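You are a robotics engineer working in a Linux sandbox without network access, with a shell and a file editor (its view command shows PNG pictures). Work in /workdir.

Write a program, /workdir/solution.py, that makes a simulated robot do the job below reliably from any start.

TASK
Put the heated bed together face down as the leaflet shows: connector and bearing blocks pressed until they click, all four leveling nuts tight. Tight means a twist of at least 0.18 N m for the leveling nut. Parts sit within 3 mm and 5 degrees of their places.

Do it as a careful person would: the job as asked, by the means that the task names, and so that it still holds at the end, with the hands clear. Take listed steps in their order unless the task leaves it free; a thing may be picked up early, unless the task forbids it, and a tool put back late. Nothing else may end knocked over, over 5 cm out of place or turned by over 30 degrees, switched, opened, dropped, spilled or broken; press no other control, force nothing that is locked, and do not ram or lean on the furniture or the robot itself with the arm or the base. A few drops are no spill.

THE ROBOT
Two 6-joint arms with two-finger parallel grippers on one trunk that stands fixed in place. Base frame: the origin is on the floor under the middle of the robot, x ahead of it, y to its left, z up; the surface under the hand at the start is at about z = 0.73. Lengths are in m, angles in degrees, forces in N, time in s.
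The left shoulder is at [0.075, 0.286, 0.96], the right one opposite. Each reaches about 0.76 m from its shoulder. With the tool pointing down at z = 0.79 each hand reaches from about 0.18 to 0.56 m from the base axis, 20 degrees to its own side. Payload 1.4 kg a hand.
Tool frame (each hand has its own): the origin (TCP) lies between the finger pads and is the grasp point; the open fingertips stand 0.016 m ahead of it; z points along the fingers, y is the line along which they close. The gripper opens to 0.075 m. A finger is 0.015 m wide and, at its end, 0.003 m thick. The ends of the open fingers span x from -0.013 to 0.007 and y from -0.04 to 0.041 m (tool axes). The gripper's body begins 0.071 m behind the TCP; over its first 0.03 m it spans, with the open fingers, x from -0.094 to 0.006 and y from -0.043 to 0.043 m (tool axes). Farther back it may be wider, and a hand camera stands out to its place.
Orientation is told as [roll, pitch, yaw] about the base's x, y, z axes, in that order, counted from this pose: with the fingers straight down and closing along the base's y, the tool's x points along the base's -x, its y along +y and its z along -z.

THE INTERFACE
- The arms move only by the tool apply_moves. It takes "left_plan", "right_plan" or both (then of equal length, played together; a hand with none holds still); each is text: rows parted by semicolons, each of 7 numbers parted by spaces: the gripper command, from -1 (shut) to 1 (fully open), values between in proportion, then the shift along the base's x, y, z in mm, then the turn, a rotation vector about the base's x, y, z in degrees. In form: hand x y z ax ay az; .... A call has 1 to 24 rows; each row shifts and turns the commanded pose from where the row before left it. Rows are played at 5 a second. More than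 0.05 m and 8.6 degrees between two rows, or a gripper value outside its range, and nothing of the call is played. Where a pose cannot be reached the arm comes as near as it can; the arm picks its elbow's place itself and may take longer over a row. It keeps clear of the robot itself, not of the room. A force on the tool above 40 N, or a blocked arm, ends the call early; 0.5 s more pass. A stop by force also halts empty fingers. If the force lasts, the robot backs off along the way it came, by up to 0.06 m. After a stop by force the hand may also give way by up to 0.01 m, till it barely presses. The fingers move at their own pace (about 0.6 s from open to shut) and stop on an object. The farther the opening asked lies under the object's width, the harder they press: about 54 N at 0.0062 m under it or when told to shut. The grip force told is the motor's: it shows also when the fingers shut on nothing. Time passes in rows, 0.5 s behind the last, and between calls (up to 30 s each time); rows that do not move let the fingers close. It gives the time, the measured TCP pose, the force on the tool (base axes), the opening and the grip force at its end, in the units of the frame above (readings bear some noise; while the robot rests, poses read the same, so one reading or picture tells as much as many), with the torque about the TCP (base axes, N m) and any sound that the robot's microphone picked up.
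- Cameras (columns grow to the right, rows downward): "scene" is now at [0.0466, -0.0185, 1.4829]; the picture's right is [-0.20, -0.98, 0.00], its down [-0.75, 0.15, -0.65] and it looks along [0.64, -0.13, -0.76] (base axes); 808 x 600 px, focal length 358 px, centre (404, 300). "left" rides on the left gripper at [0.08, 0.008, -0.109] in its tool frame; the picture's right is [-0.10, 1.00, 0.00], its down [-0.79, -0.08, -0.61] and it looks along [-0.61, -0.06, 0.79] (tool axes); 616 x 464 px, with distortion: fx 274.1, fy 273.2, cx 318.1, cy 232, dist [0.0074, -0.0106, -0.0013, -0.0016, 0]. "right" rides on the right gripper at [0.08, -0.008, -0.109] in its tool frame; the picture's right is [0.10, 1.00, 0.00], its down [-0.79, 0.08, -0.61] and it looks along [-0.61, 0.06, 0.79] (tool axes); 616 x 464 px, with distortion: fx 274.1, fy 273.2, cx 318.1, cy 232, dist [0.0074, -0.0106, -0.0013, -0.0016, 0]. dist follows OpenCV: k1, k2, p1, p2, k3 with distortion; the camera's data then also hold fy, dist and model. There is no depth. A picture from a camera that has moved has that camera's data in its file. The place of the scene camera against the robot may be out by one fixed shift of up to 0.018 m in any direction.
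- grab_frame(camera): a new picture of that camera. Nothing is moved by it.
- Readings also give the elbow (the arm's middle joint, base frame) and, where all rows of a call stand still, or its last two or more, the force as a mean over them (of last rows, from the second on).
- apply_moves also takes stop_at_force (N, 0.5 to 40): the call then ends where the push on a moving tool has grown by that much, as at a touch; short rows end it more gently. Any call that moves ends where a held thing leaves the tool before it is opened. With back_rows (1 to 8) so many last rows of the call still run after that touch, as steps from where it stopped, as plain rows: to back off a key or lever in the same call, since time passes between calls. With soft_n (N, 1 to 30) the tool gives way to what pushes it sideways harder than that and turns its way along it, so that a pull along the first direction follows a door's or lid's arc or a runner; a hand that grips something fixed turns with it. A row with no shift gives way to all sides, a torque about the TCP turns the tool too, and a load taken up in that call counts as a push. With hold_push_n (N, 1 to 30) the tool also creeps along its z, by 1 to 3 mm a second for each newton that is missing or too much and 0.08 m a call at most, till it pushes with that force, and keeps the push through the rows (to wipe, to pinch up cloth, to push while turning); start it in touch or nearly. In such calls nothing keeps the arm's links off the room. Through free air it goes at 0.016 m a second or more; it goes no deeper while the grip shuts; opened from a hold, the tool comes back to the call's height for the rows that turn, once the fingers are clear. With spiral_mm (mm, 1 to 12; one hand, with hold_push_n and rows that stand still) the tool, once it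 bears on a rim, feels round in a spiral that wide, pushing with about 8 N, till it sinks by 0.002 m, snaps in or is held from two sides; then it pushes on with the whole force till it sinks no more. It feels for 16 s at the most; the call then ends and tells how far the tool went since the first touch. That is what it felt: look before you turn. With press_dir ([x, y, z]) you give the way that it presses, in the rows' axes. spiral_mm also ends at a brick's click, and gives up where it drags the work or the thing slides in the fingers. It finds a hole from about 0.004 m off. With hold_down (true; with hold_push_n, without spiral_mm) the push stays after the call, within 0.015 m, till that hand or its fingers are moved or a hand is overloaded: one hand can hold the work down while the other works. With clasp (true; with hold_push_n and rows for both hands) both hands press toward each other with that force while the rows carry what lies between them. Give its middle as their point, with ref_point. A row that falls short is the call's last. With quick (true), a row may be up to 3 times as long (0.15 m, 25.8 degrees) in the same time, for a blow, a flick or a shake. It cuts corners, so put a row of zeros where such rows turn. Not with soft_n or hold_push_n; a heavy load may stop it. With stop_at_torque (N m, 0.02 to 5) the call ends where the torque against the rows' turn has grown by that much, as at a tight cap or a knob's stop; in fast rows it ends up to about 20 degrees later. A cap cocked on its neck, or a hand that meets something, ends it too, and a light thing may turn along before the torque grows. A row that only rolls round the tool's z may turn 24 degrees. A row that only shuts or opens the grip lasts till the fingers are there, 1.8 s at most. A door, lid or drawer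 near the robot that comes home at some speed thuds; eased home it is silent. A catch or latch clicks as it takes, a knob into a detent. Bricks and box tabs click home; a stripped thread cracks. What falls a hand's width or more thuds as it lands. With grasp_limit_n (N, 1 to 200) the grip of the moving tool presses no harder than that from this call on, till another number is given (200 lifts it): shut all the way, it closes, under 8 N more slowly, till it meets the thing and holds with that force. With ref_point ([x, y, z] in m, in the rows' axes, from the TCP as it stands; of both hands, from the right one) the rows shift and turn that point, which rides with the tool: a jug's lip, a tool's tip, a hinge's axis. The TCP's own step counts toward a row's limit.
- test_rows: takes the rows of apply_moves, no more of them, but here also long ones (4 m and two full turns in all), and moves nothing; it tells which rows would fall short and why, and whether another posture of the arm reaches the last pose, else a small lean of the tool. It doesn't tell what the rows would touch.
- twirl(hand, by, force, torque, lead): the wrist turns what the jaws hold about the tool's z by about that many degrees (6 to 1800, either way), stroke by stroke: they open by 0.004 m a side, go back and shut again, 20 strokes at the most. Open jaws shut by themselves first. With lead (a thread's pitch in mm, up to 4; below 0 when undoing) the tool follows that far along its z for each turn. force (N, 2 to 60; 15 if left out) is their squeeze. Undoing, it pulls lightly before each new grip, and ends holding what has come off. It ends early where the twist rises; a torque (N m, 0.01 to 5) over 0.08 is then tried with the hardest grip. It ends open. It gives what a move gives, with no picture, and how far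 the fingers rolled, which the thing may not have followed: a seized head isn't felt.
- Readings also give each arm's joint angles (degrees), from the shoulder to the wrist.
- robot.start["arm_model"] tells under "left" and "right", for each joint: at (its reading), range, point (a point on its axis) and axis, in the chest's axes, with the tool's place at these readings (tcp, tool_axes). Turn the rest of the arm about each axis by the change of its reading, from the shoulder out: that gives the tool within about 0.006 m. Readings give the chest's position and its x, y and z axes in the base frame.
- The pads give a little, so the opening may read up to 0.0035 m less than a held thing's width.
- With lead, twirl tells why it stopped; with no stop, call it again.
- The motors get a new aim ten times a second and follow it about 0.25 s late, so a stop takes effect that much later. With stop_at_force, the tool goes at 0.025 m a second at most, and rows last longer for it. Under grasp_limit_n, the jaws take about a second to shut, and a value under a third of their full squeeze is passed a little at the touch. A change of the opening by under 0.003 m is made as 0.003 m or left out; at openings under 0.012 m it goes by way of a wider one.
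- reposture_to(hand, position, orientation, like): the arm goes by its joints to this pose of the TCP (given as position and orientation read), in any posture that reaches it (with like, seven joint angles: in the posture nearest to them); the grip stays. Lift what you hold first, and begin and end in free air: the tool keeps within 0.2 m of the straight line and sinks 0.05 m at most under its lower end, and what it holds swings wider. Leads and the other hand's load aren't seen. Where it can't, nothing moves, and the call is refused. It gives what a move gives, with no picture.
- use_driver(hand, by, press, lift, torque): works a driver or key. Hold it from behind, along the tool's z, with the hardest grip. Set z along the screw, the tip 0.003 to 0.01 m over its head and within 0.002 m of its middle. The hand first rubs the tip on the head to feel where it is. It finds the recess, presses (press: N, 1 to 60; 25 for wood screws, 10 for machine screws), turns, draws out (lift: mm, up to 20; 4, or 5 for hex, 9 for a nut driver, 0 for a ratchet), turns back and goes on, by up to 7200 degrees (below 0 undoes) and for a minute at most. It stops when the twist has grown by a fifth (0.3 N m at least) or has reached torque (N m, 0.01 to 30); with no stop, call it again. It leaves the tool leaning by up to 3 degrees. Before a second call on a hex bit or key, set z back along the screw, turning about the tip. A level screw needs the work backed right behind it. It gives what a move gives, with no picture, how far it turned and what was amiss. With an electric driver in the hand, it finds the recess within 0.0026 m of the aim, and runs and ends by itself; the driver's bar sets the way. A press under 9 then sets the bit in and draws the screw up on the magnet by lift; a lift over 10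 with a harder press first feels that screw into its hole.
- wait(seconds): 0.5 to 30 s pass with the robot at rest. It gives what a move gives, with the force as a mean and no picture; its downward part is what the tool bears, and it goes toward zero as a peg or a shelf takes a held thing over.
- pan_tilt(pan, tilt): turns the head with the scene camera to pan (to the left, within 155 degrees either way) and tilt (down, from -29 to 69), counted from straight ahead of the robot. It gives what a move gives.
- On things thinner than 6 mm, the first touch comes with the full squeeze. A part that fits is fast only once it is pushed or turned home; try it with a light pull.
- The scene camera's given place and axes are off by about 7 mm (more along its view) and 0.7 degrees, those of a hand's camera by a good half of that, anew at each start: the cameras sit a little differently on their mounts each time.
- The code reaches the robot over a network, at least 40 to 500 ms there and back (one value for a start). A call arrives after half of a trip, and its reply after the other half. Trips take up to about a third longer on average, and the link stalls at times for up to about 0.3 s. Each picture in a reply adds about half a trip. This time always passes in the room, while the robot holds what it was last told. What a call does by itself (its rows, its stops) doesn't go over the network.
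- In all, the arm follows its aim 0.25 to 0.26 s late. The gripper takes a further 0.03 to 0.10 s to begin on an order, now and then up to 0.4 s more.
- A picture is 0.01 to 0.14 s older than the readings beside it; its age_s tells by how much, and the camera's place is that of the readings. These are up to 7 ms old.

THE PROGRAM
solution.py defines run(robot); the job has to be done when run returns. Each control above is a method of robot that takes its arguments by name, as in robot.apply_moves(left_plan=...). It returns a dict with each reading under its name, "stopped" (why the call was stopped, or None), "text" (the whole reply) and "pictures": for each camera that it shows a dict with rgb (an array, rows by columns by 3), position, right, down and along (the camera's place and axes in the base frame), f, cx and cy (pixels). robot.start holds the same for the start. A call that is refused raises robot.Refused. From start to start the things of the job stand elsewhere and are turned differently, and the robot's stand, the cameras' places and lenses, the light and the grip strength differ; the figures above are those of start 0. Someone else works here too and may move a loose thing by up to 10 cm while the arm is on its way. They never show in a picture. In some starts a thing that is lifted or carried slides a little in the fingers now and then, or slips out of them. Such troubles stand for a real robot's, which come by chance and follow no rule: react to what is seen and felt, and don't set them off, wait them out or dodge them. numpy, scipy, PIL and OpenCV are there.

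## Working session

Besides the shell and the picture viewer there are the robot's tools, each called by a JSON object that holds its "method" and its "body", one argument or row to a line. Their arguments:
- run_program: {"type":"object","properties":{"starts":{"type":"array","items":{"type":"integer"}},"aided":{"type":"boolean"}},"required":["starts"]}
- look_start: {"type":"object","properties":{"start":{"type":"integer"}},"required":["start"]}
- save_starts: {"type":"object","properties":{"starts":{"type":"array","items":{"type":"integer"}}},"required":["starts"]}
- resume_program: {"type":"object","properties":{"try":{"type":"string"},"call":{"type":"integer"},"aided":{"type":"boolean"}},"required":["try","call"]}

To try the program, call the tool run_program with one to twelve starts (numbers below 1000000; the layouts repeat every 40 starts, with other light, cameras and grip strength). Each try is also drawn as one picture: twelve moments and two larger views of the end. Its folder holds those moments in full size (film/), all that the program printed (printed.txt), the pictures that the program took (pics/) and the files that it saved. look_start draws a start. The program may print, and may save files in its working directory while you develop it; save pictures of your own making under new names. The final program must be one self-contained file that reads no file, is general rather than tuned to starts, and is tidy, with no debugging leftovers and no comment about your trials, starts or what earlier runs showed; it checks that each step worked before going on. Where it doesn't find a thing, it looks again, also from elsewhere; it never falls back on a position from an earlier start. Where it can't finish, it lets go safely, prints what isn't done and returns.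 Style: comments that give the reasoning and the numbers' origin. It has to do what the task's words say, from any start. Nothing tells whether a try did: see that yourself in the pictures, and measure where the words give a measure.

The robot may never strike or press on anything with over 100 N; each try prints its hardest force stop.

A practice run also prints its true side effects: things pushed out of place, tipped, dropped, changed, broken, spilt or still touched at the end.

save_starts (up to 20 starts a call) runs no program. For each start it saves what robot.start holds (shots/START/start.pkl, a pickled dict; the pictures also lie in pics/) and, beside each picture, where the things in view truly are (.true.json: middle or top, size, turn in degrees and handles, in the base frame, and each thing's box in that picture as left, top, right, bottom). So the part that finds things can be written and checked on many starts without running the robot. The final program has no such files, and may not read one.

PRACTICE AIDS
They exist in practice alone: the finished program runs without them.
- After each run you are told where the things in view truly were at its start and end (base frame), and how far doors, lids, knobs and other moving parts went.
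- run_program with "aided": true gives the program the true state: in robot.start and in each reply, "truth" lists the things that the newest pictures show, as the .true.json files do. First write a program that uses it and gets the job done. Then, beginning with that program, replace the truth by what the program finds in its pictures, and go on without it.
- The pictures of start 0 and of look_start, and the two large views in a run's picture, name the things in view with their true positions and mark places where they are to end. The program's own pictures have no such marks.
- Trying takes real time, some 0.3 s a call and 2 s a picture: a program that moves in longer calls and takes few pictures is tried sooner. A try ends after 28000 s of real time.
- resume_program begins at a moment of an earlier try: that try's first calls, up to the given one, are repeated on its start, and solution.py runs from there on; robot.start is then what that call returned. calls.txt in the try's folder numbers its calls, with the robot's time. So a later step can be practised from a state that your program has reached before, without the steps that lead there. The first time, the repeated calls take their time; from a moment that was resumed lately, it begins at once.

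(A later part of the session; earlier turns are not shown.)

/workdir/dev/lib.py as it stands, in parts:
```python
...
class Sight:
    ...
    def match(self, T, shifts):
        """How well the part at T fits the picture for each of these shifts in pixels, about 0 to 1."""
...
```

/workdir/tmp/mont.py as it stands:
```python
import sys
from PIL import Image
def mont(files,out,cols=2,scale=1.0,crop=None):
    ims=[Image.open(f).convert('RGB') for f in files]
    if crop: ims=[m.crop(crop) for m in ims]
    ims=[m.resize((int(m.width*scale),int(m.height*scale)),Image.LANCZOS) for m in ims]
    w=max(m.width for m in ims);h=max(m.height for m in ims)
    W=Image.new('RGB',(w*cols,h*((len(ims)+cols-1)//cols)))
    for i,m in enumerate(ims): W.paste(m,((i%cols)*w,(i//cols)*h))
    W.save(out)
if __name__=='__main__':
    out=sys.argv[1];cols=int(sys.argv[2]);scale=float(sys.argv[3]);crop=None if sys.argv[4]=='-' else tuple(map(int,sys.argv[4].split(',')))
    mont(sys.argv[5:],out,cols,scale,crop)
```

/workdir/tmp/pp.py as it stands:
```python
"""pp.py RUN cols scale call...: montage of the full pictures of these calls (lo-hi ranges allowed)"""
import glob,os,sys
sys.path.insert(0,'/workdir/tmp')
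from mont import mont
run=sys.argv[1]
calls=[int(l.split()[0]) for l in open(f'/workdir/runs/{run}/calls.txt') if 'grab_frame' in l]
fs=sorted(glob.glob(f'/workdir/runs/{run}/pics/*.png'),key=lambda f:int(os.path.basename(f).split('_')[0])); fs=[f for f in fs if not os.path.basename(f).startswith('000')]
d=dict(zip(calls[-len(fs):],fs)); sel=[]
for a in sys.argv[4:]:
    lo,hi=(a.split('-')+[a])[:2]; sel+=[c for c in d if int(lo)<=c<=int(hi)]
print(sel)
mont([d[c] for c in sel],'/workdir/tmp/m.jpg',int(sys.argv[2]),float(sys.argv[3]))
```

```bash
cd /workdir; python3 tmp/pp.py 043_start98 2 1.5 1349 1358; sed -n 868,890p runs/043_start98/pulses.txt | cut -c1-150; grep -n "0\. *-\?0\.\|" runs/043_start98/glides.txt | awk 'NR>255 && NR<300' | grep "1[0-9][0-9]\.[0-9]*\]" | tail -12 | cut -c1-150
```

```text
[1349, 1358]
  did [ 4. 17. -0.  2. -2. -3.]
aim 2 [ 0.  -1.2  0.   0.5 -0.3  0.5] h 0.87 step [0. 0. 0. 0. 0. 0.]
anchor right 2451.4 [-0.1 -0.  -0.   0.   0.  -0. ]
aim 0 [-0.1 -1.3  0.   0.1  0.   0.1] h 2.3 step [ 0. 24.  0.  0.  0.  0.]
  did [10. 50. -1. 21. -2. 30.]
anchor right 2461.7 [ 0.   0.  -0.1  0.   0.  -0. ]
aim 1 [ 0.3 -1.2  0.   0.1 -0.1 -0.2] h -1.73 step [  0. -24.   0.   0.   0.   0.]
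  did [ 3. -2. -0.  1. -2.  3.]
aim 2 [ 0.4 -1.3  0.   0.1 -0.  -0.3] h -1.71 step [  0. -23.   0.   0.   0.   0.]
  did [-3. -0. -1. -1.  1.  1.]
aim 3 [ 0.2 -1.1  0.   0.1 -0.  -0.2] h -1.66 step [  0. -23.   0.   0.   0.   0.]
  did [-1. -5.  3. -1. -0. -0.]
anchor right 2480.7 [-0.  0. -0.  0. -0. -0.]
aim 0 [-0.5 -1.   0.  -0.1  0.1  0.3] h 2.67 step [ 0. 29.  0.  0.  0.  0.]
  did [  8.  46. -10.  21.  -3.  19.]
aim 1 [ 0.1 -1.4  0.  -0.   0.   0.1] h -0.71 step [0. 0. 0. 0. 0. 0.]
anchor right 2501.7 [-0.1 -0.   0.   0.   0.  -0.1]
anchor right 2672.8 [-0.4  1.6 -1.4  0.8  0.   0. ]
284:glide right True False [-0.  -0.1 -0.2  0.1  0.5  0.7] [   2.     6.7  -13.5   22.4  -33.8 -171.6]
285:glide right True False [ 0.   0.2 -0.   0.2 -0.2 -0. ] [ -2.4   7.6 -15.1  23.7  34.  171.2]
286:glide right True False [-0.1 -0.3 -0.6 -0.5  0.3  0.6] [   2.1    7.4  -14.9   23.5  -34.3 -172.2]
287:glide right True False [ 0.  -0.2 -0.9 -0.1 -0.   0.1] [ -2.4   7.6 -15.2  23.7  34.  171.7]
288:glide right True False [-0.1  0.2  0.3  0.5  0.3  0.6] [   1.8    6.1  -12.4   21.2  -33.3 -170.8]
289:glide right True False [ 0.  -0.2 -0.8 -0.3  0.1  0.2] [ -2.4   7.6 -15.1  23.7  34.  171.4]
290:glide right True False [-0.1 -0.2 -0.3 -0.4  0.3  0.7] [   2.     6.9  -13.8   22.4  -33.9 -171.9]
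291:glide right True False [ 0.   0.3  0.3  0.5 -0.   0.4] [ -2.4   7.6 -15.3  23.8  34.  171.5]
292:glide right True False [-0.1  0.2  0.4  0.4  0.3  0.4] [   2.1    6.9  -14.    22.8  -34.1 -171.6]
293:glide right True False [-0.5 -0.2 -0.7 -0.5  0.   0.4] [ -2.4   7.6 -15.2  23.7  34.  171.7]
296:glide right True True [-0.1  0.3  0.2  0.1  0.1  0.1] [   0.2  -10.4   16.3  -13.5  -20.3 -124.3]
298:glide right True True [ 0.1  0.2  0.1 -0.1  0.1  0.2] [ -1.3  -0.3   0.6   2.5  21.5 125.5]
```

View /workdir/tmp/m.jpg

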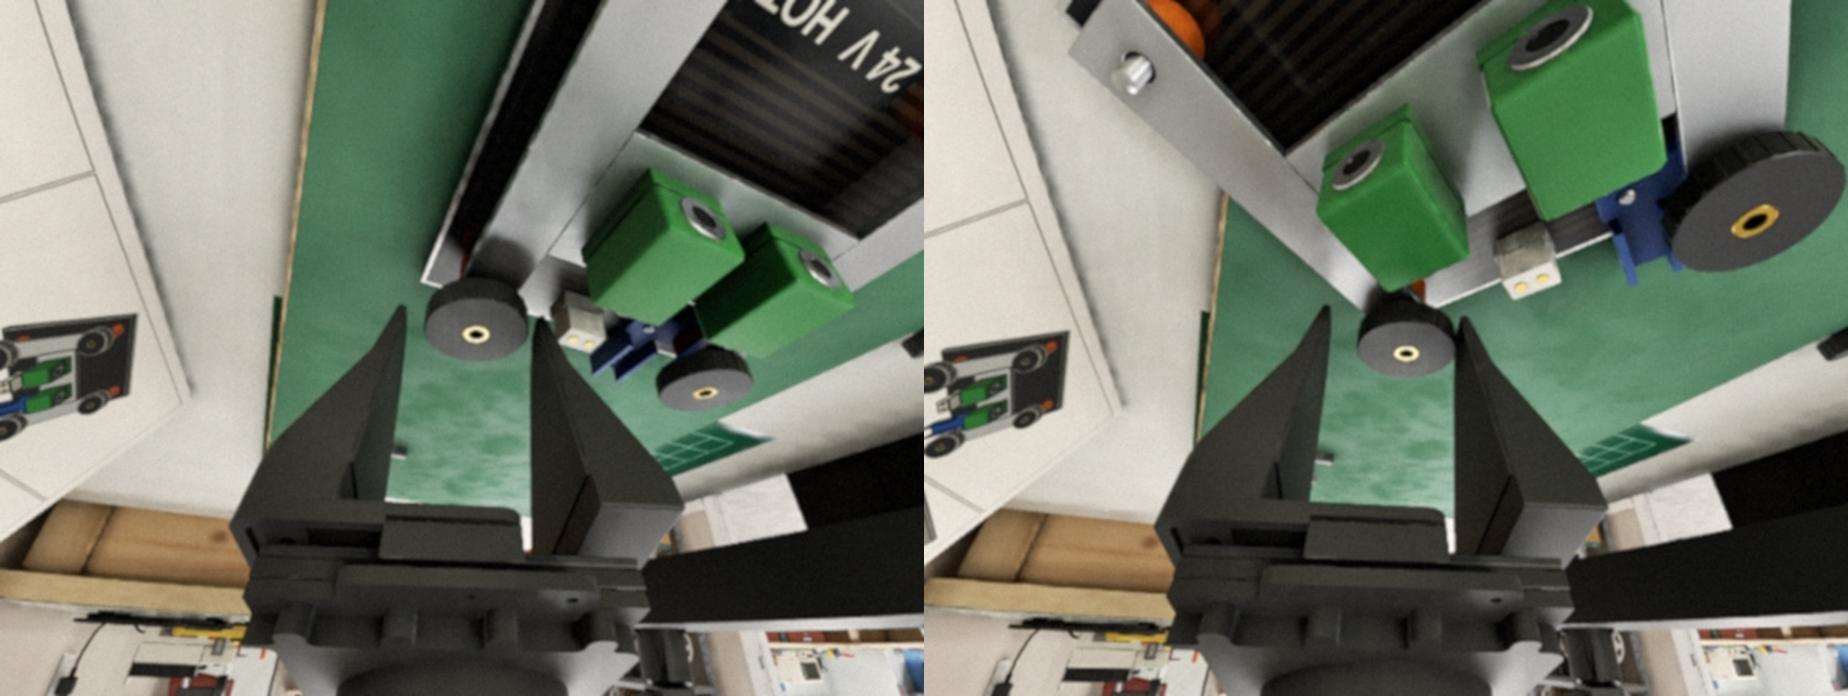

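```bash
cd /workdir; ls -l --time-style=+%H:%M runs/043_*/log.txt | awk '{print $6,$7}' | tr '\n' ' '; echo; head -75 runs/043_start94/gauge.txt | awk 'NR<14 || NR>62' | cut -c1-130; python3 tmp/pp.py 043_start94 4 0.55 1-30
```

```text
04:26 runs/043_start101/log.txt 04:42 runs/043_start102/log.txt 04:35 runs/043_start107/log.txt 04:36 runs/043_start81/log.txt 04:35 runs/043_start84/log.txt 04:31 runs/043_start88/log.txt 04:49 runs/043_start90/log.txt 05:01 runs/043_start94/log.txt 04:57 runs/043_start96/log.txt 04:41 runs/043_start98/log.txt 
left 14.2  False 169 39 169 blur 34.99 chi 0.5 [ 2.3 -2.  -0.7  0.5 -1.6  1.9] 0 
left 14.2  False 169 116 160 blur 34.99 chi 5.0 [-20.9  26.4  24.1  -2.6  -3.   -2.3] 0 drawn
left 19.1  False 165 81 154 blur 6.98 chi 24.06 [-9.1  7.2  7.3 -2.9 -2.  -3.7] 0 
left 19.1  False 165 138 152 blur 6.98 chi 21.68 [-14.9   9.6  -7.   -3.3  -0.8  -1.1] 0 drawn
left 24.0  False 192 115 192 blur 3.47 chi 39.43 [ 7.2  3.3  0.8 -1.1  0.4  0.6] 0 
left 32.3  False 180 133 184 blur 3.98 chi 27.04 [-9.4  2.5  2.4  1.3 -0.2 -0.6] 0 
left 36.2  False 161 81 163 blur 1.89 chi 18.66 [-3.  -3.5 -1.6  0.3  0.   0.1] 0 
left 41.5  False 192 60 192 blur 2.46 chi 18.17 [ 1.6  8.7  0.9 -0.4  0.1  0.5] 0 
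left 44.7  False 192 28 192 blur 1.5 chi 6.28 [ 1.3  1.4 -0.4 -0.1  0.2  0.3] 0 
left 49.6  False 135 13 130 blur 2.16 chi 4.2 [-3.  -0.3 -2.1  0.1 -0.3  0. ] 0 
left 53.4  False 192 69 192 blur 2.14 chi 26.95 [ 2.6 -3.9  2.4 -0.4  0.1  0.8] 0 
left 57.3  False 165 130 165 blur 1.4 chi 9.34 [-0.8  0.1 -1.1 -0.1  0.1  0. ] 0 
left 60.6  False 155 110 154 blur 1.96 chi 20.9 [ 1.1  2.7  1.3 -0.3  0.3  0.2] 0 
left 219.9  False 178 154 178 blur 35.64 chi 0.0 [-0.5 -0.1 -0.2  0.   0.1 -0. ] 5 
left 219.9  False 178 156 178 blur 35.64 chi 0.0 [-0.5 -0.1 -0.2  0.   0.1 -0. ] 5 drawn
left 219.9  False 192 154 192 blur 6.8 chi 9.42 [-0.2  0.1 -2.8  0.6 -0.5 -0.1] 0 
left 219.9  False 192 152 192 blur 6.8 chi 9.64 [-0.2  0.1 -2.8  0.6 -0.5 -0.1] 0 drawn
left 219.9  False 192 155 192 blur 6.96 chi 6.44 [-0.2  0.1 -2.7  0.6 -0.5 -0.1] 5 
left 219.9  False 192 154 192 blur 6.96 chi 6.41 [-0.2  0.1 -2.7  0.6 -0.5 -0.1] 5 drawn
left 219.9  False 163 127 162 blur 3.81 chi 23.1 [-7.5  1.5 -4.2  0.1 -0.2 -0. ] 0 
left 219.9  False 163 127 162 blur 4.11 chi 22.96 [-7.5  1.5 -4.2  0.1 -0.1 -0. ] 5 
left 219.9  False 175 141 172 blur 2.27 chi 12.95 [-3.6 -2.6  0.7  0.4 -0.2 -0.2] 0 
left 219.9  False 175 142 172 blur 3.1 chi 5.13 [-3.6 -2.6  0.7  0.3 -0.1 -0.3] 5 
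left 219.9  False 124 83 124 blur 1.42 chi 11.13 [ 1.6  0.9  0.2 -0.3  0.1 -0.1] 0 
left 219.9  False 124 84 124 blur 2.79 chi 10.25 [ 1.6  0.8  0.2 -0.3  0.1 -0.1] 5 
left 219.9  False 133 102 137 blur 0.94 chi 32.68 [ 2.9  3.4 -0.2 -0.   0.3  0.1] 0 
[4, 6, 8, 10, 13, 15, 17, 19, 21, 23, 25, 27, 29]
```

View /workdir/tmp/m.jpg

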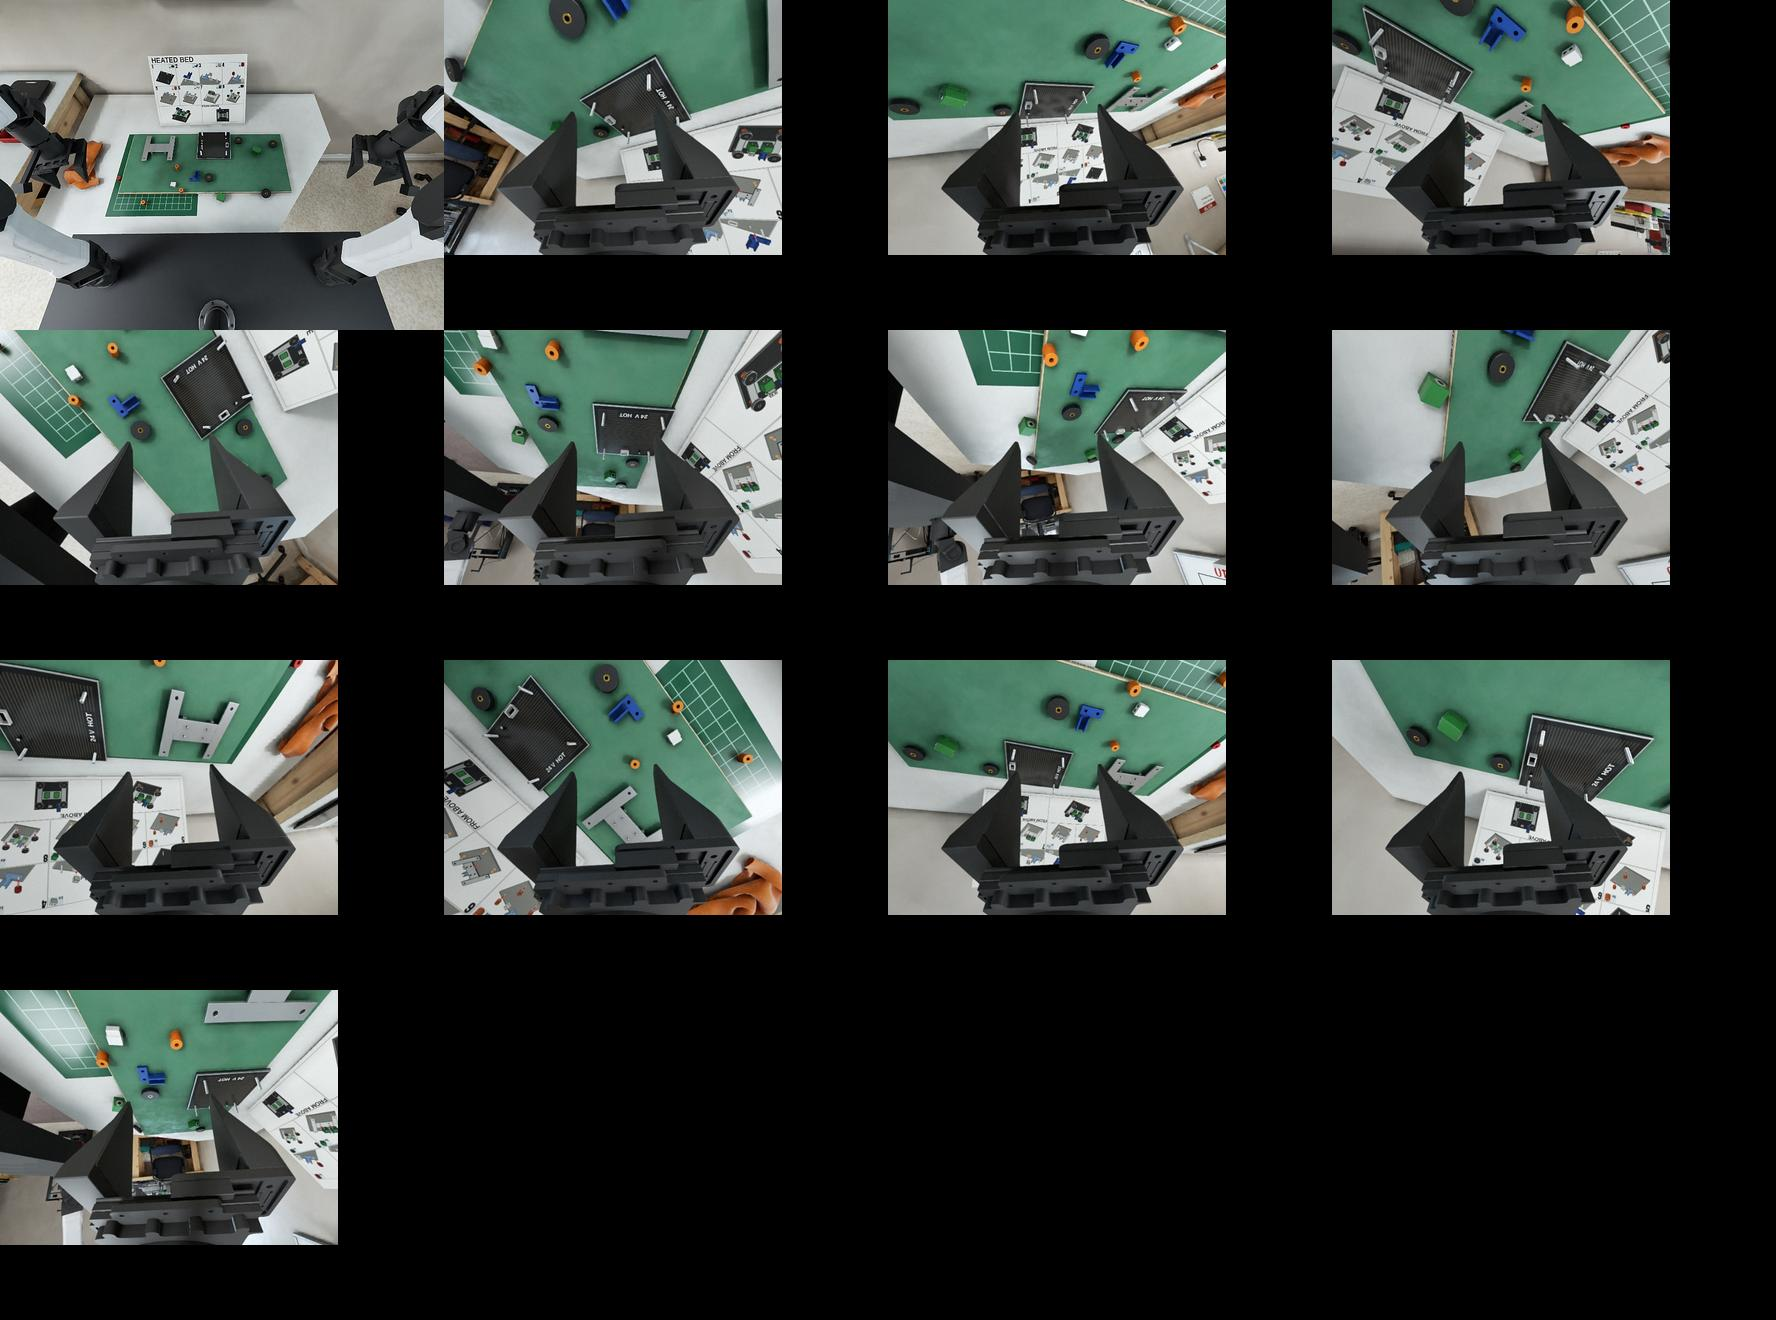

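```bash
cd /workdir; sed -n 408,421p runs/043_start107/calls.txt | tr '\n' ';'; echo; grep -n -A16 "anchor left 67[0-9]" runs/043_start107/pulses.txt | cut -c1-130 | head -30; python3 - <<'E'
import glob,re,collections
snap=collections.Counter(); blk=[]
for f in sorted(glob.glob('runs/04[013]_*/log.txt')):
    last=''
    for l in open(f):
        if l.startswith('=====') and 'final' in l: last=l; fb=None
        m=re.match(r'\s+press (\d+) (True|False)',l)
        if m:
            kind='conn' if 'connector' in last else 'block'
            if 'snap' in l: snap[kind,int(m[1])]+=1
            if m[2]=='False' and fb is None:
                fb=int(m[1]); blk.append((f[5:17],kind,fb,last.split('tilts')[1].split()[1],last.split('[')[-1].strip()))
print(sorted(snap.items())); [print(b) for b in blk]
E
```

```text
408 676.2 s apply_moves;409 677.0 s reposture_to;410 677.0 s grab_frame;411 678.2 s apply_moves;412 679.4 s apply_moves;413 680.6 s apply_moves;414 681.7 s apply_moves;415 682.9 s apply_moves;416 684.1 s apply_moves;417 684.1 s grab_frame;418 684.8 s apply_moves;419 688.2 s apply_moves;420 689.5 s apply_moves;421 689.6 s grab_frame;
124:anchor left 677.0 [-0.   0.2  0.4  0.   0.4 -0.3]
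125-aim 0 [ 4.  -2.7  0.  -0.3 -0.5  0.2] h -0.0 step [ -53.    0.    0. -119.  -60.    0.]
126-  did [ -2.  -3.   1. -59. -79. -10.]
127-aim 1 [ 2.1 -0.9  0.   0.3 -0.   0.5] h 0.99 step [  0.   0.   0. -72. -33.  41.]
128-  did [  5.  -2.  -2. -78. -10.  50.]
129-aim 2 [-0.3 -1.   0.   0.4  0.4  0. ] h 1.81 step [0. 0. 0. 0. 0. 0.]
130-aim 0 [ 3.5 -0.4  0.   0.6 -0.7  0. ] h 6.81 step [   0.  180.    0. -102.  -31.  -28.]
131-  did [  7. 109.   3. -70. -11. -22.]
132-aim 1 [ 1.4 -0.7  0.   0.6 -0.1  0.1] h 3.01 step [  0.  85.   0. -43. -30.   0.]
133-  did [  5. 119.  -0. -50. -38.  -1.]
134-aim 2 [-0.2 -0.1  0.   0.9  0.2  0.2] h -1.22 step [0. 0. 0. 0. 0. 0.]
135-aim 0 [ 3.9  0.5  0.   1.1 -0.9  0.2] h 3.78 step [   0.   97.    0. -109.    0.  -17.]
136-  did [ -29.  108.    4. -131.    1.   -9.]
137-aim 1 [-0.4  1.1  0.   0.8  0.1  0.6] h 0.22 step [0. 0. 0. 0. 0. 0.]
138-aim 0 [ 3.2  1.7  0.   1.  -0.9  0.6] h 4.54 step [  0. 111.   0. -89.  48.   0.]
139-  did [  0. 108.  -2. -89.  44.   4.]
140-aim 1 [ 0.   0.1  0.   0.5 -0.2  0.4] h 0.56 step [0. 0. 0. 0. 0. 0.]
[(('block', 16), 25), (('block', 22), 31), (('block', 28), 1), (('conn', 10), 1), (('conn', 16), 16), (('conn', 22), 12)]
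('040_start86/', 'block', 22, '36.0', '53.  62.  56.  34. -25. -43.]')
('040_start97/', 'block', 22, '54.0', '-49.  34. 125. -19.  35.  35.]')
('041_start83/', 'block', 22, '36.0', '37. 62. 58. 36. 24. 36.]')
('041_start91/', 'block', 16, '54.0', '15.  24. 148. -50.   1.   3.]')
('043_start98/', 'block', 16, '42.0', '-43.  71.  43.  31. -28. -34.]')
```

```bash
cd /workdir; ls; wc -l src/*.py; cat src/80_fitting.py
```

```text
build.py
dev
lg.sh
pics
res.sh
runs
shots
solution.py
src
src_v1
src_v10
src_v11
src_v2
src_v3
src_v4
src_v5
src_v6
src_v7
src_v8
src_v9
start0
tmp
   207 src/10_geometry.py
   126 src/15_parts.py
   115 src/17_camera.py
   317 src/20_arm.py
   250 src/30_plate.py
   297 src/40_finding.py
   117 src/50_moves.py
   184 src/60_cell.py
    78 src/65_survey.py
   203 src/70_grasps.py
   237 src/75_handling.py
   279 src/80_fitting.py
   161 src/85_nuts.py
   153 src/88_near.py
   222 src/90_job.py
  2946 total


# ---------------------------------------------------------------------------
# Putting a part on. The holes are at most half a mm wider than their pegs, and
# cameras and pulses are good to about one; the pegs' round tips and a search
# make up the rest.
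# ---------------------------------------------------------------------------

# Where to try, in steps along and across the camera's line of sight. A single picture tells least along it.
SEARCH = [(0, 0), (0, 0), (1, 0), (-1, 0), (0.5, 0.8), (0.5, -0.8), (-0.5, 0.8), (-0.5, -0.8), (2, 0), (-2, 0), (0, 0)]


def off_seat(hold, seat, **options):
    """Looks how far the part, which bears on the assembly, is from its seat."""
    hold.cell.gauge.loosen(0.4 * MM, rad(0.2))
    at = difference(hold.look(strained=True, at_plate=True, **options), hold.cell.plate @ seat)
    P('  at', sighted(hold, at), 'read', sighted(hold, difference(hold.pose, hold.cell.plate @ seat))[:3], hold.arm.reading('force'))  #D
    return at


def line_up(hold, entry, within):
    """Brings the part to where the shoulder alone lowers it to the entry, a pose on the plate, by turns looking
    and pulsing. within: the allowed miss across (mm), in lean and in turn (degrees). Gives how high it hangs."""
    cell, arm, within = hold.cell, hold.arm, np.r_[within[0] * MM, rad(within[1:])]
    short = (cell.plate @ entry)[2, 3] + 5 * MM - hold.pose[2, 3]
    if short > 2 * MM:
        hold.lift(short)
    if arm.adrift:
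        arm.anchor(arm.q)
    for attempt in range(7):
        hold.look(slid=not attempt, at_plate=True)
        if hold.view.on_plate is None and attempt > 2:
            raise Trouble("the bed plate is no longer where it was")
        target = cell.plate @ entry
        tool = hold.tool_for(target)
        if not attempt and not hold.suits(tool, Terrain(cell.things())):
            raise Trouble(f"the {hold.kind.name} has shifted too far in the fingers")
        shoulder, gap = arm.levers(hold.point)[:, 1], difference(target, hold.pose)
        miss = shoulder * gap[2] / shoulder[2] - gap
        # After three rounds, anything will do from where the search still has a chance.
        allowed, sunken = (1.3 * within, 0) if attempt < 3 else (within + np.r_[2 * MM, rad([2, 1.5])], 2.5 * MM)
        near = np.array([norm(miss[:2]), norm(miss[3:5]), abs(miss[5])]) < allowed
        if near.all() and -8 * MM < gap[2] < sunken and hold.view.on_plate is not None:
            P('  try', hold.arm.reply['time'], 'looks', attempt + 1, 'miss', sighted(hold, miss), 'height', -gap[2] * 1e3)  #D
            return -gap[2]
        if attempt in (0, 1, 3, 4) and (not near[1] or norm(gap[:3]) > 25 * MM):
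            # A glide strays by up to a centimetre, so it keeps well above the pegs.
            if -gap[2] < 10 * MM:
                hold.lift(gap[2] + 14 * MM)
            straight(arm, hold.tool_for(moved(target, shoulder * 14 * MM / shoulder[2])), 5 * MM)
        arm.aim(tool, hold.point, within, (1.5 * MM, 6 * MM), 7)
    raise Trouble(f"the hand does not get the {hold.kind.name} over its place")


def feel_top(hold, seat, top):
    """For parts that sink only some 4 mm as they go on, which a picture alone does not tell for sure. Sets the part
    on the very top of its pegs, that many mm over its seat, 4.5 mm beside the holes: along the closing line, so
    that it does not swing in the fingers. Gives the height at which it is seen there, to compare later looks with."""
    cell, terrain = hold.cell, Terrain(hold.cell.things())
    closing = cell.plate[:3, :3].T @ unit(hold.arm.tool()[:3, 1] * (1, 1, 0))
    places = [shifted(seat, (aside * closing + top * UP) * MM) for aside in (4.5, -4.5)]
    tools = [hold.tool_for(cell.plate @ T) for T in places]
    costs = np.minimum(posture_costs(hold.arm, np.array(tools)), 9) - 200 * terrain.room(tools, hold.carry.width)
    for _ in range(2):
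        hold.arm.lower(line_up(hold, places[costs.argmin()], (1, 2, 3)) + 8 * MM, hold.point)
        at = off_seat(hold, seat)[:3]
        if hold.view.on_plate and 3 * MM < abs(at @ cell.plate[:3, :3] @ closing) < 6.5 * MM:
            slide = hold.misjudged(at - top * MM * UP, (np.inf, np.inf, 0.5))
            hold.correct(slide)
            hold.felt = True
            return (at + slide)[2] / MM
    return top


def start_on(hold, seat, entry, deep, pitch, within, twist=0):
    """Lowers the part here and there over its seat until it has gone on. All in mm and degrees.
    entry: how high over its seat it meets the peg. deep: how far it has sunk from there once it has found the way.
    pitch: the step of the search. within: as in line_up. twist: of the wobble."""
    arm, entry, deep = hold.arm, entry * MM, deep * MM
    along = hold.cell.plate[:3, :3].T @ unit((hold.pose - arm.camera())[:3, 3] * (1, 1, 0))
    for i, (ahead, aside) in enumerate(np.array(SEARCH) * pitch * MM):
        height = line_up(hold, shifted(seat, ahead * along + aside * np.cross(UP, along) + entry * UP), within)
        command = arm.lower(height + deep + 7 * MM, hold.point)  # presses with 3 to 5 N
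        for size in rad([1.2, 2.5]):
            if hold.pose[2, 3] > (hold.cell.plate @ seat)[2, 3] + entry - deep - 2 * MM:
                arm.wobble(command, size, rad(twist) + size / 2)
        if hold.snapped:
            return
        at = off_seat(hold, seat)[:3]
        slide = hold.misjudged(at, (0.8, 0.8, np.inf))  # supposing that it is on the peg
        if norm(at[:2]) < 5 * MM and at[2] + slide[2] < entry - deep:
            hold.correct(slide)
            return
        if norm(at[:2]) < 5 * MM and i == 0 and not hold.felt and at[2] > entry - 0.7 * deep:
            hold.correct(hold.misjudged(at - entry * UP, (np.inf, np.inf, 1)))
    raise Trouble(f"the {hold.kind.name} does not go on")


def slide_home(hold, seat):
    """Down the stud, 12 mm at a time, and at last 3 mm more than is left, which presses with about 2 N."""
    height = hold.part.pose[2, 3] - (hold.cell.plate @ seat)[2, 3]
    while height > 14 * MM:
        hold.lift(-12 * MM)
        height = min(off_seat(hold, seat, slid=True)[2], height - 6 * MM)
    hold.lift(-height - 3 * MM)


def press(arm, point):
    """Bears straight down at a point of the tool, harder and harder until something is heard. Beyond some 28 N the
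    robot soon takes the arm for blocked and eases off, so the last two pushes are only brief ones."""
    start, earlier = arm.q, len(arm.sounds)
    for force in (10, 16, 22, 28, 34, 41):
        command = start + arm.strain(-force * UP, point)
        going = arm.play([start + arm.strain((3 - force) * UP, point), command, command])
        P('  press', force, going, arm.reading('force'), deg(arm.q - start), arm.sounds[earlier:])  #D
        if arm.sounds[earlier:] or (not going and "blocked" not in arm.reply["stopped"]):
            break
    if going:
        arm.play([arm.q + share * (command - arm.q) for share in (0.6, 0.3, 0)])


def press_in(hold):
    if not hold.snapped:
        press(hold.arm, hold.point)
    return hold.snapped


# The studs' round tips end 31 mm over the plate and bear from about 29.5 mm; the relief's pin and the socket are
# 7 mm high, the carriage's pins 6 mm.

def fit_relief(hold, seat):
    """Onto the stud, then turned about that until the second hole meets its pin."""
    start_on(hold, seat, 29.5, 5, 1.6, (0.6, 2, 1.5))
    start_on(hold, seat, 7, 3, 0, (3, 3, 1.2), 3)
    slide_home(hold, seat)


def fit_spacer(hold, seat):
    start_on(hold, seat, 29.5 - seat[2, 3] / MM, 5, 1.6, (0.6, 2, 30))
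    slide_home(hold, seat)


def fit_carriage(hold, seat):
    start_on(hold, seat, 12, 4, 1.2, (0.6, 1.5, 0.5))
    slide_home(hold, seat)


def fit_block(hold, seat):
    hold.arm.set_opening(0, HARDEST)
    for _ in range(3):
        start_on(hold, seat, feel_top(hold, seat, 6), 2.3, 1, (0.5, 1.5, 1.5), 1)
        if press_in(hold):
            return
        at = off_seat(hold, seat, slid=True)[:3]
        if at[2] < 3 * MM and norm(at[:2]) < 1.5 * MM:
            # It is on its pins, but held so askew that its edge bears on the carriage. Loosened, it rights itself.
            hold.loosen(shifted(seat, START_HEIGHTS[BLOCK] * UP))
            if press_in(hold):
                return
        hold.felt = False  # pressing may have shifted it in the fingers
    raise Trouble("the bearing block does not click")


def fit_connector(hold, seat):
    """The plug (16 x 9) has 0.4 mm to spare in the socket and no chamfer, so set down flat it only rests on the rim.
    Tipped, one corner dips 1 mm into the opening from anywhere within 3 mm. That corner is drawn into the
    socket's, where the plug sinks; then it is set upright and pressed."""
    cell, arm, tries = hold.cell, hold.arm, []
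    arm.set_opening(0, HARDEST)
    terrain = Terrain(cell.things())
    for corner in np.array([(x, y, 0) for x in (-1, 1) for y in (-1, 1)]):
        tipped = pose(rot(rad([-9 * corner[1], 6 * corner[0], 0])), (corner * (5.2, 1.7, 0) + 6 * UP) * MM)
        entry = seat @ tipped @ pose(p=-corner * (8, 4.5, 0) * MM)
        tool = hold.tool_for(cell.plate @ entry)
        if hold.suits(shifted(tool, -4 * MM * UP), terrain):
            tries.append((min(posture_costs(arm, tool[None])[0], 99), entry, seat[:3, :3] @ unit(corner)))
    for _, entry, towards in sorted(tries, key=lambda t: t[0])[:3] * 2:
        arm.lower(line_up(hold, entry, (0.9, 2, 1)) + 4 * MM, hold.point)
        touching, start = off_seat(hold, seat)[2], arm.q
        for side, down in ((2.5, 2), (4.5, 2.5), (3.5, 7)):  # N; the plate begins to slide at about 5 N
            arm.wobble(start + arm.strain(side * cell.plate[:3, :3] @ towards - down * UP, hold.point), 0, rad(2))
            off_seat(hold, seat)  #D
        at = off_seat(hold, seat, slid=True)
        if at[2] < max(touching - 2 * MM, 4 * MM) and norm(at[:2]) < 4 * MM:
            upright = [moved(arm.tool() @ pose(p=hold.point), -t * at * (0, 0, 0, 1, 1, 0)) for t in eased(6)]
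            down = arm.spring(-6 * UP, hold.point)
            arm.glide([arm.reach(T @ pose(p=-hold.point)) + down for T in upright])
            off_seat(hold, seat, slid=True)  #D
            if press_in(hold):
                return
    raise Trouble("the connector does not go in")


def seated(kind, seat):
    """The entry for a part that has just been put on."""
    part = Part(kind, seat)
    part.raised = START_HEIGHTS.get(kind, 0.0)
    return part


def put_on(hold, seat, fit):
    """Carries the part to its seat on the plate, fits it and lets go. Gives its entry among the mounted."""
    cell = hold.cell
    pegs = max(seat[2, 3] + 7 * MM, 31 * MM * (hold.kind is not CONNECTOR))
    hold.travel(hold.tool_for(shifted(cell.plate @ seat, (pegs - seat[2, 3] + 17 * MM) * UP)))
    part = seated(hold.kind, seat)
    try:
        fit(hold, seat)
    except Trouble:
        if not hold.snapped:
            raise
    if hold.snapped:
        part.raised, part.tight = 0.0, True
    cell.mounted.append(part)
    hold.let_go()
    cell.gauge.loosen(1 * MM, rad(0.5))
    return part


def press_home(cell, part):
    """Presses a connector or block that may be sitting loose in its place, with the shut fingertips."""
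    def top():
        return apply(cell.plate @ part.pose, part.kind.shape.corners[:, 2].max() * UP)

    terrain, arm = Terrain(cell.things()), cell.use(cell.nearer_arm(top()))
    axes = [tool_axes(bearing(arm, top()) + a, b) for a in rad(range(-90, 91, 15)) for b in rad(range(0, 31, 6))]
    tools = np.array([pose(R, top() + 4 * MM * UP - R @ TIPS) for R in axes])
    R = axes[(posture_costs(arm, tools) + 9 * (terrain.room(tools, 0) < 2 * MM)).argmin()]
    arm.set_opening(0, HARDEST)
    travel(arm, arm.reach(pose(R, top() + 18 * MM * UP - R @ TIPS)), exact=True)
    if cell.look(arm, at_plate=True).on_plate is None:
        raise Trouble("the bed plate is no longer where it was")
    T = pose(R, top() - R @ TIPS)
    arm.aim(T, TIPS, (1.2 * MM, rad(3), rad(10)), (4 * MM, 9 * MM))
    arm.lower(3 * MM - arm.gap(T, TIPS)[2], TIPS)
    press(arm, TIPS)
    rise(arm, 35 * MM)
    part.raised, part.tight = 0.0, True


def in_place(cell, part, views=()):
    """Whether a mounted part shows at its seat, within the 3 mm and 5 degrees of the task, in one of these
    pictures or else in one of two more."""
    views, kind = list(views), part.kind
    for i in range(len(views) + 2):
        if i == len(views):
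            centre = apply(cell.plate, part.centre)
            views.append(cell.look_at(cell.nearer_arm(centre), centre, views))
        seat = shifted(cell.plate @ part.pose, part.raised * UP)
        sight = Sight(views[i], kind, cell.assembly(but=part))
        T, score = refine([sight], seat, spread((0.5, 0.5, 2), (1.5, 1.5, 2)), reaches=(5, 4, 3, 2, 1.5))
        off = difference(T, seat)
        P('  in place?', kind.name, score, mmdeg(off), views[i].on_plate, truth_gap(cell, Part(kind, seat))); shot(views[i], kind, T, f'in {score:.2f}')  #D
        if views[i].on_plate is not None and score > FITS:
            if norm(off[:3]) < 2.5 * MM and norm(off[3:6 if kind.period else 5]) < rad(4):
                return True
    if all(view.on_plate is None for view in views[-2:]):
        raise Trouble("the bed plate is no longer where it was")
    return False


def has_gone(cell, part, views):
    """Whether pictures show a mounted part's place, but none its colour. This works under the carriage too, where
    few edges show. Up to two pictures are added to views."""
    inside = np.vstack([solid.mean(0) + (solid - solid.mean(0)) * (0.8, 0.8, share)
                        for solid in part.kind.shape.solids for share in (0.7, 0.25)])
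    first, shares = len(views), []
    for i in range(first + 2):
        points = apply(cell.plate @ part.pose, inside)
        if i == len(views):
            views.append(cell.look_at(cell.nearer_arm(points[0]), points, views[first:]))
        view, pixels = views[i], views[i].project(points)
        clear = view.shows(pixels) & ~covered(points, view.eye, cell.assembly(but=part))
        if view.on_plate is not None and clear.sum() >= 12:
            shares.append(sample(view.tint(part.kind), pixels)[clear].mean())
            P('  gone?', part.kind.name, shares[-1], clear.sum(), i, view.on_plate)  #D
            if shares[-1] > 0.25:  # a part that is there has 0.5 to 1
                return False
    return bool(shares)
```

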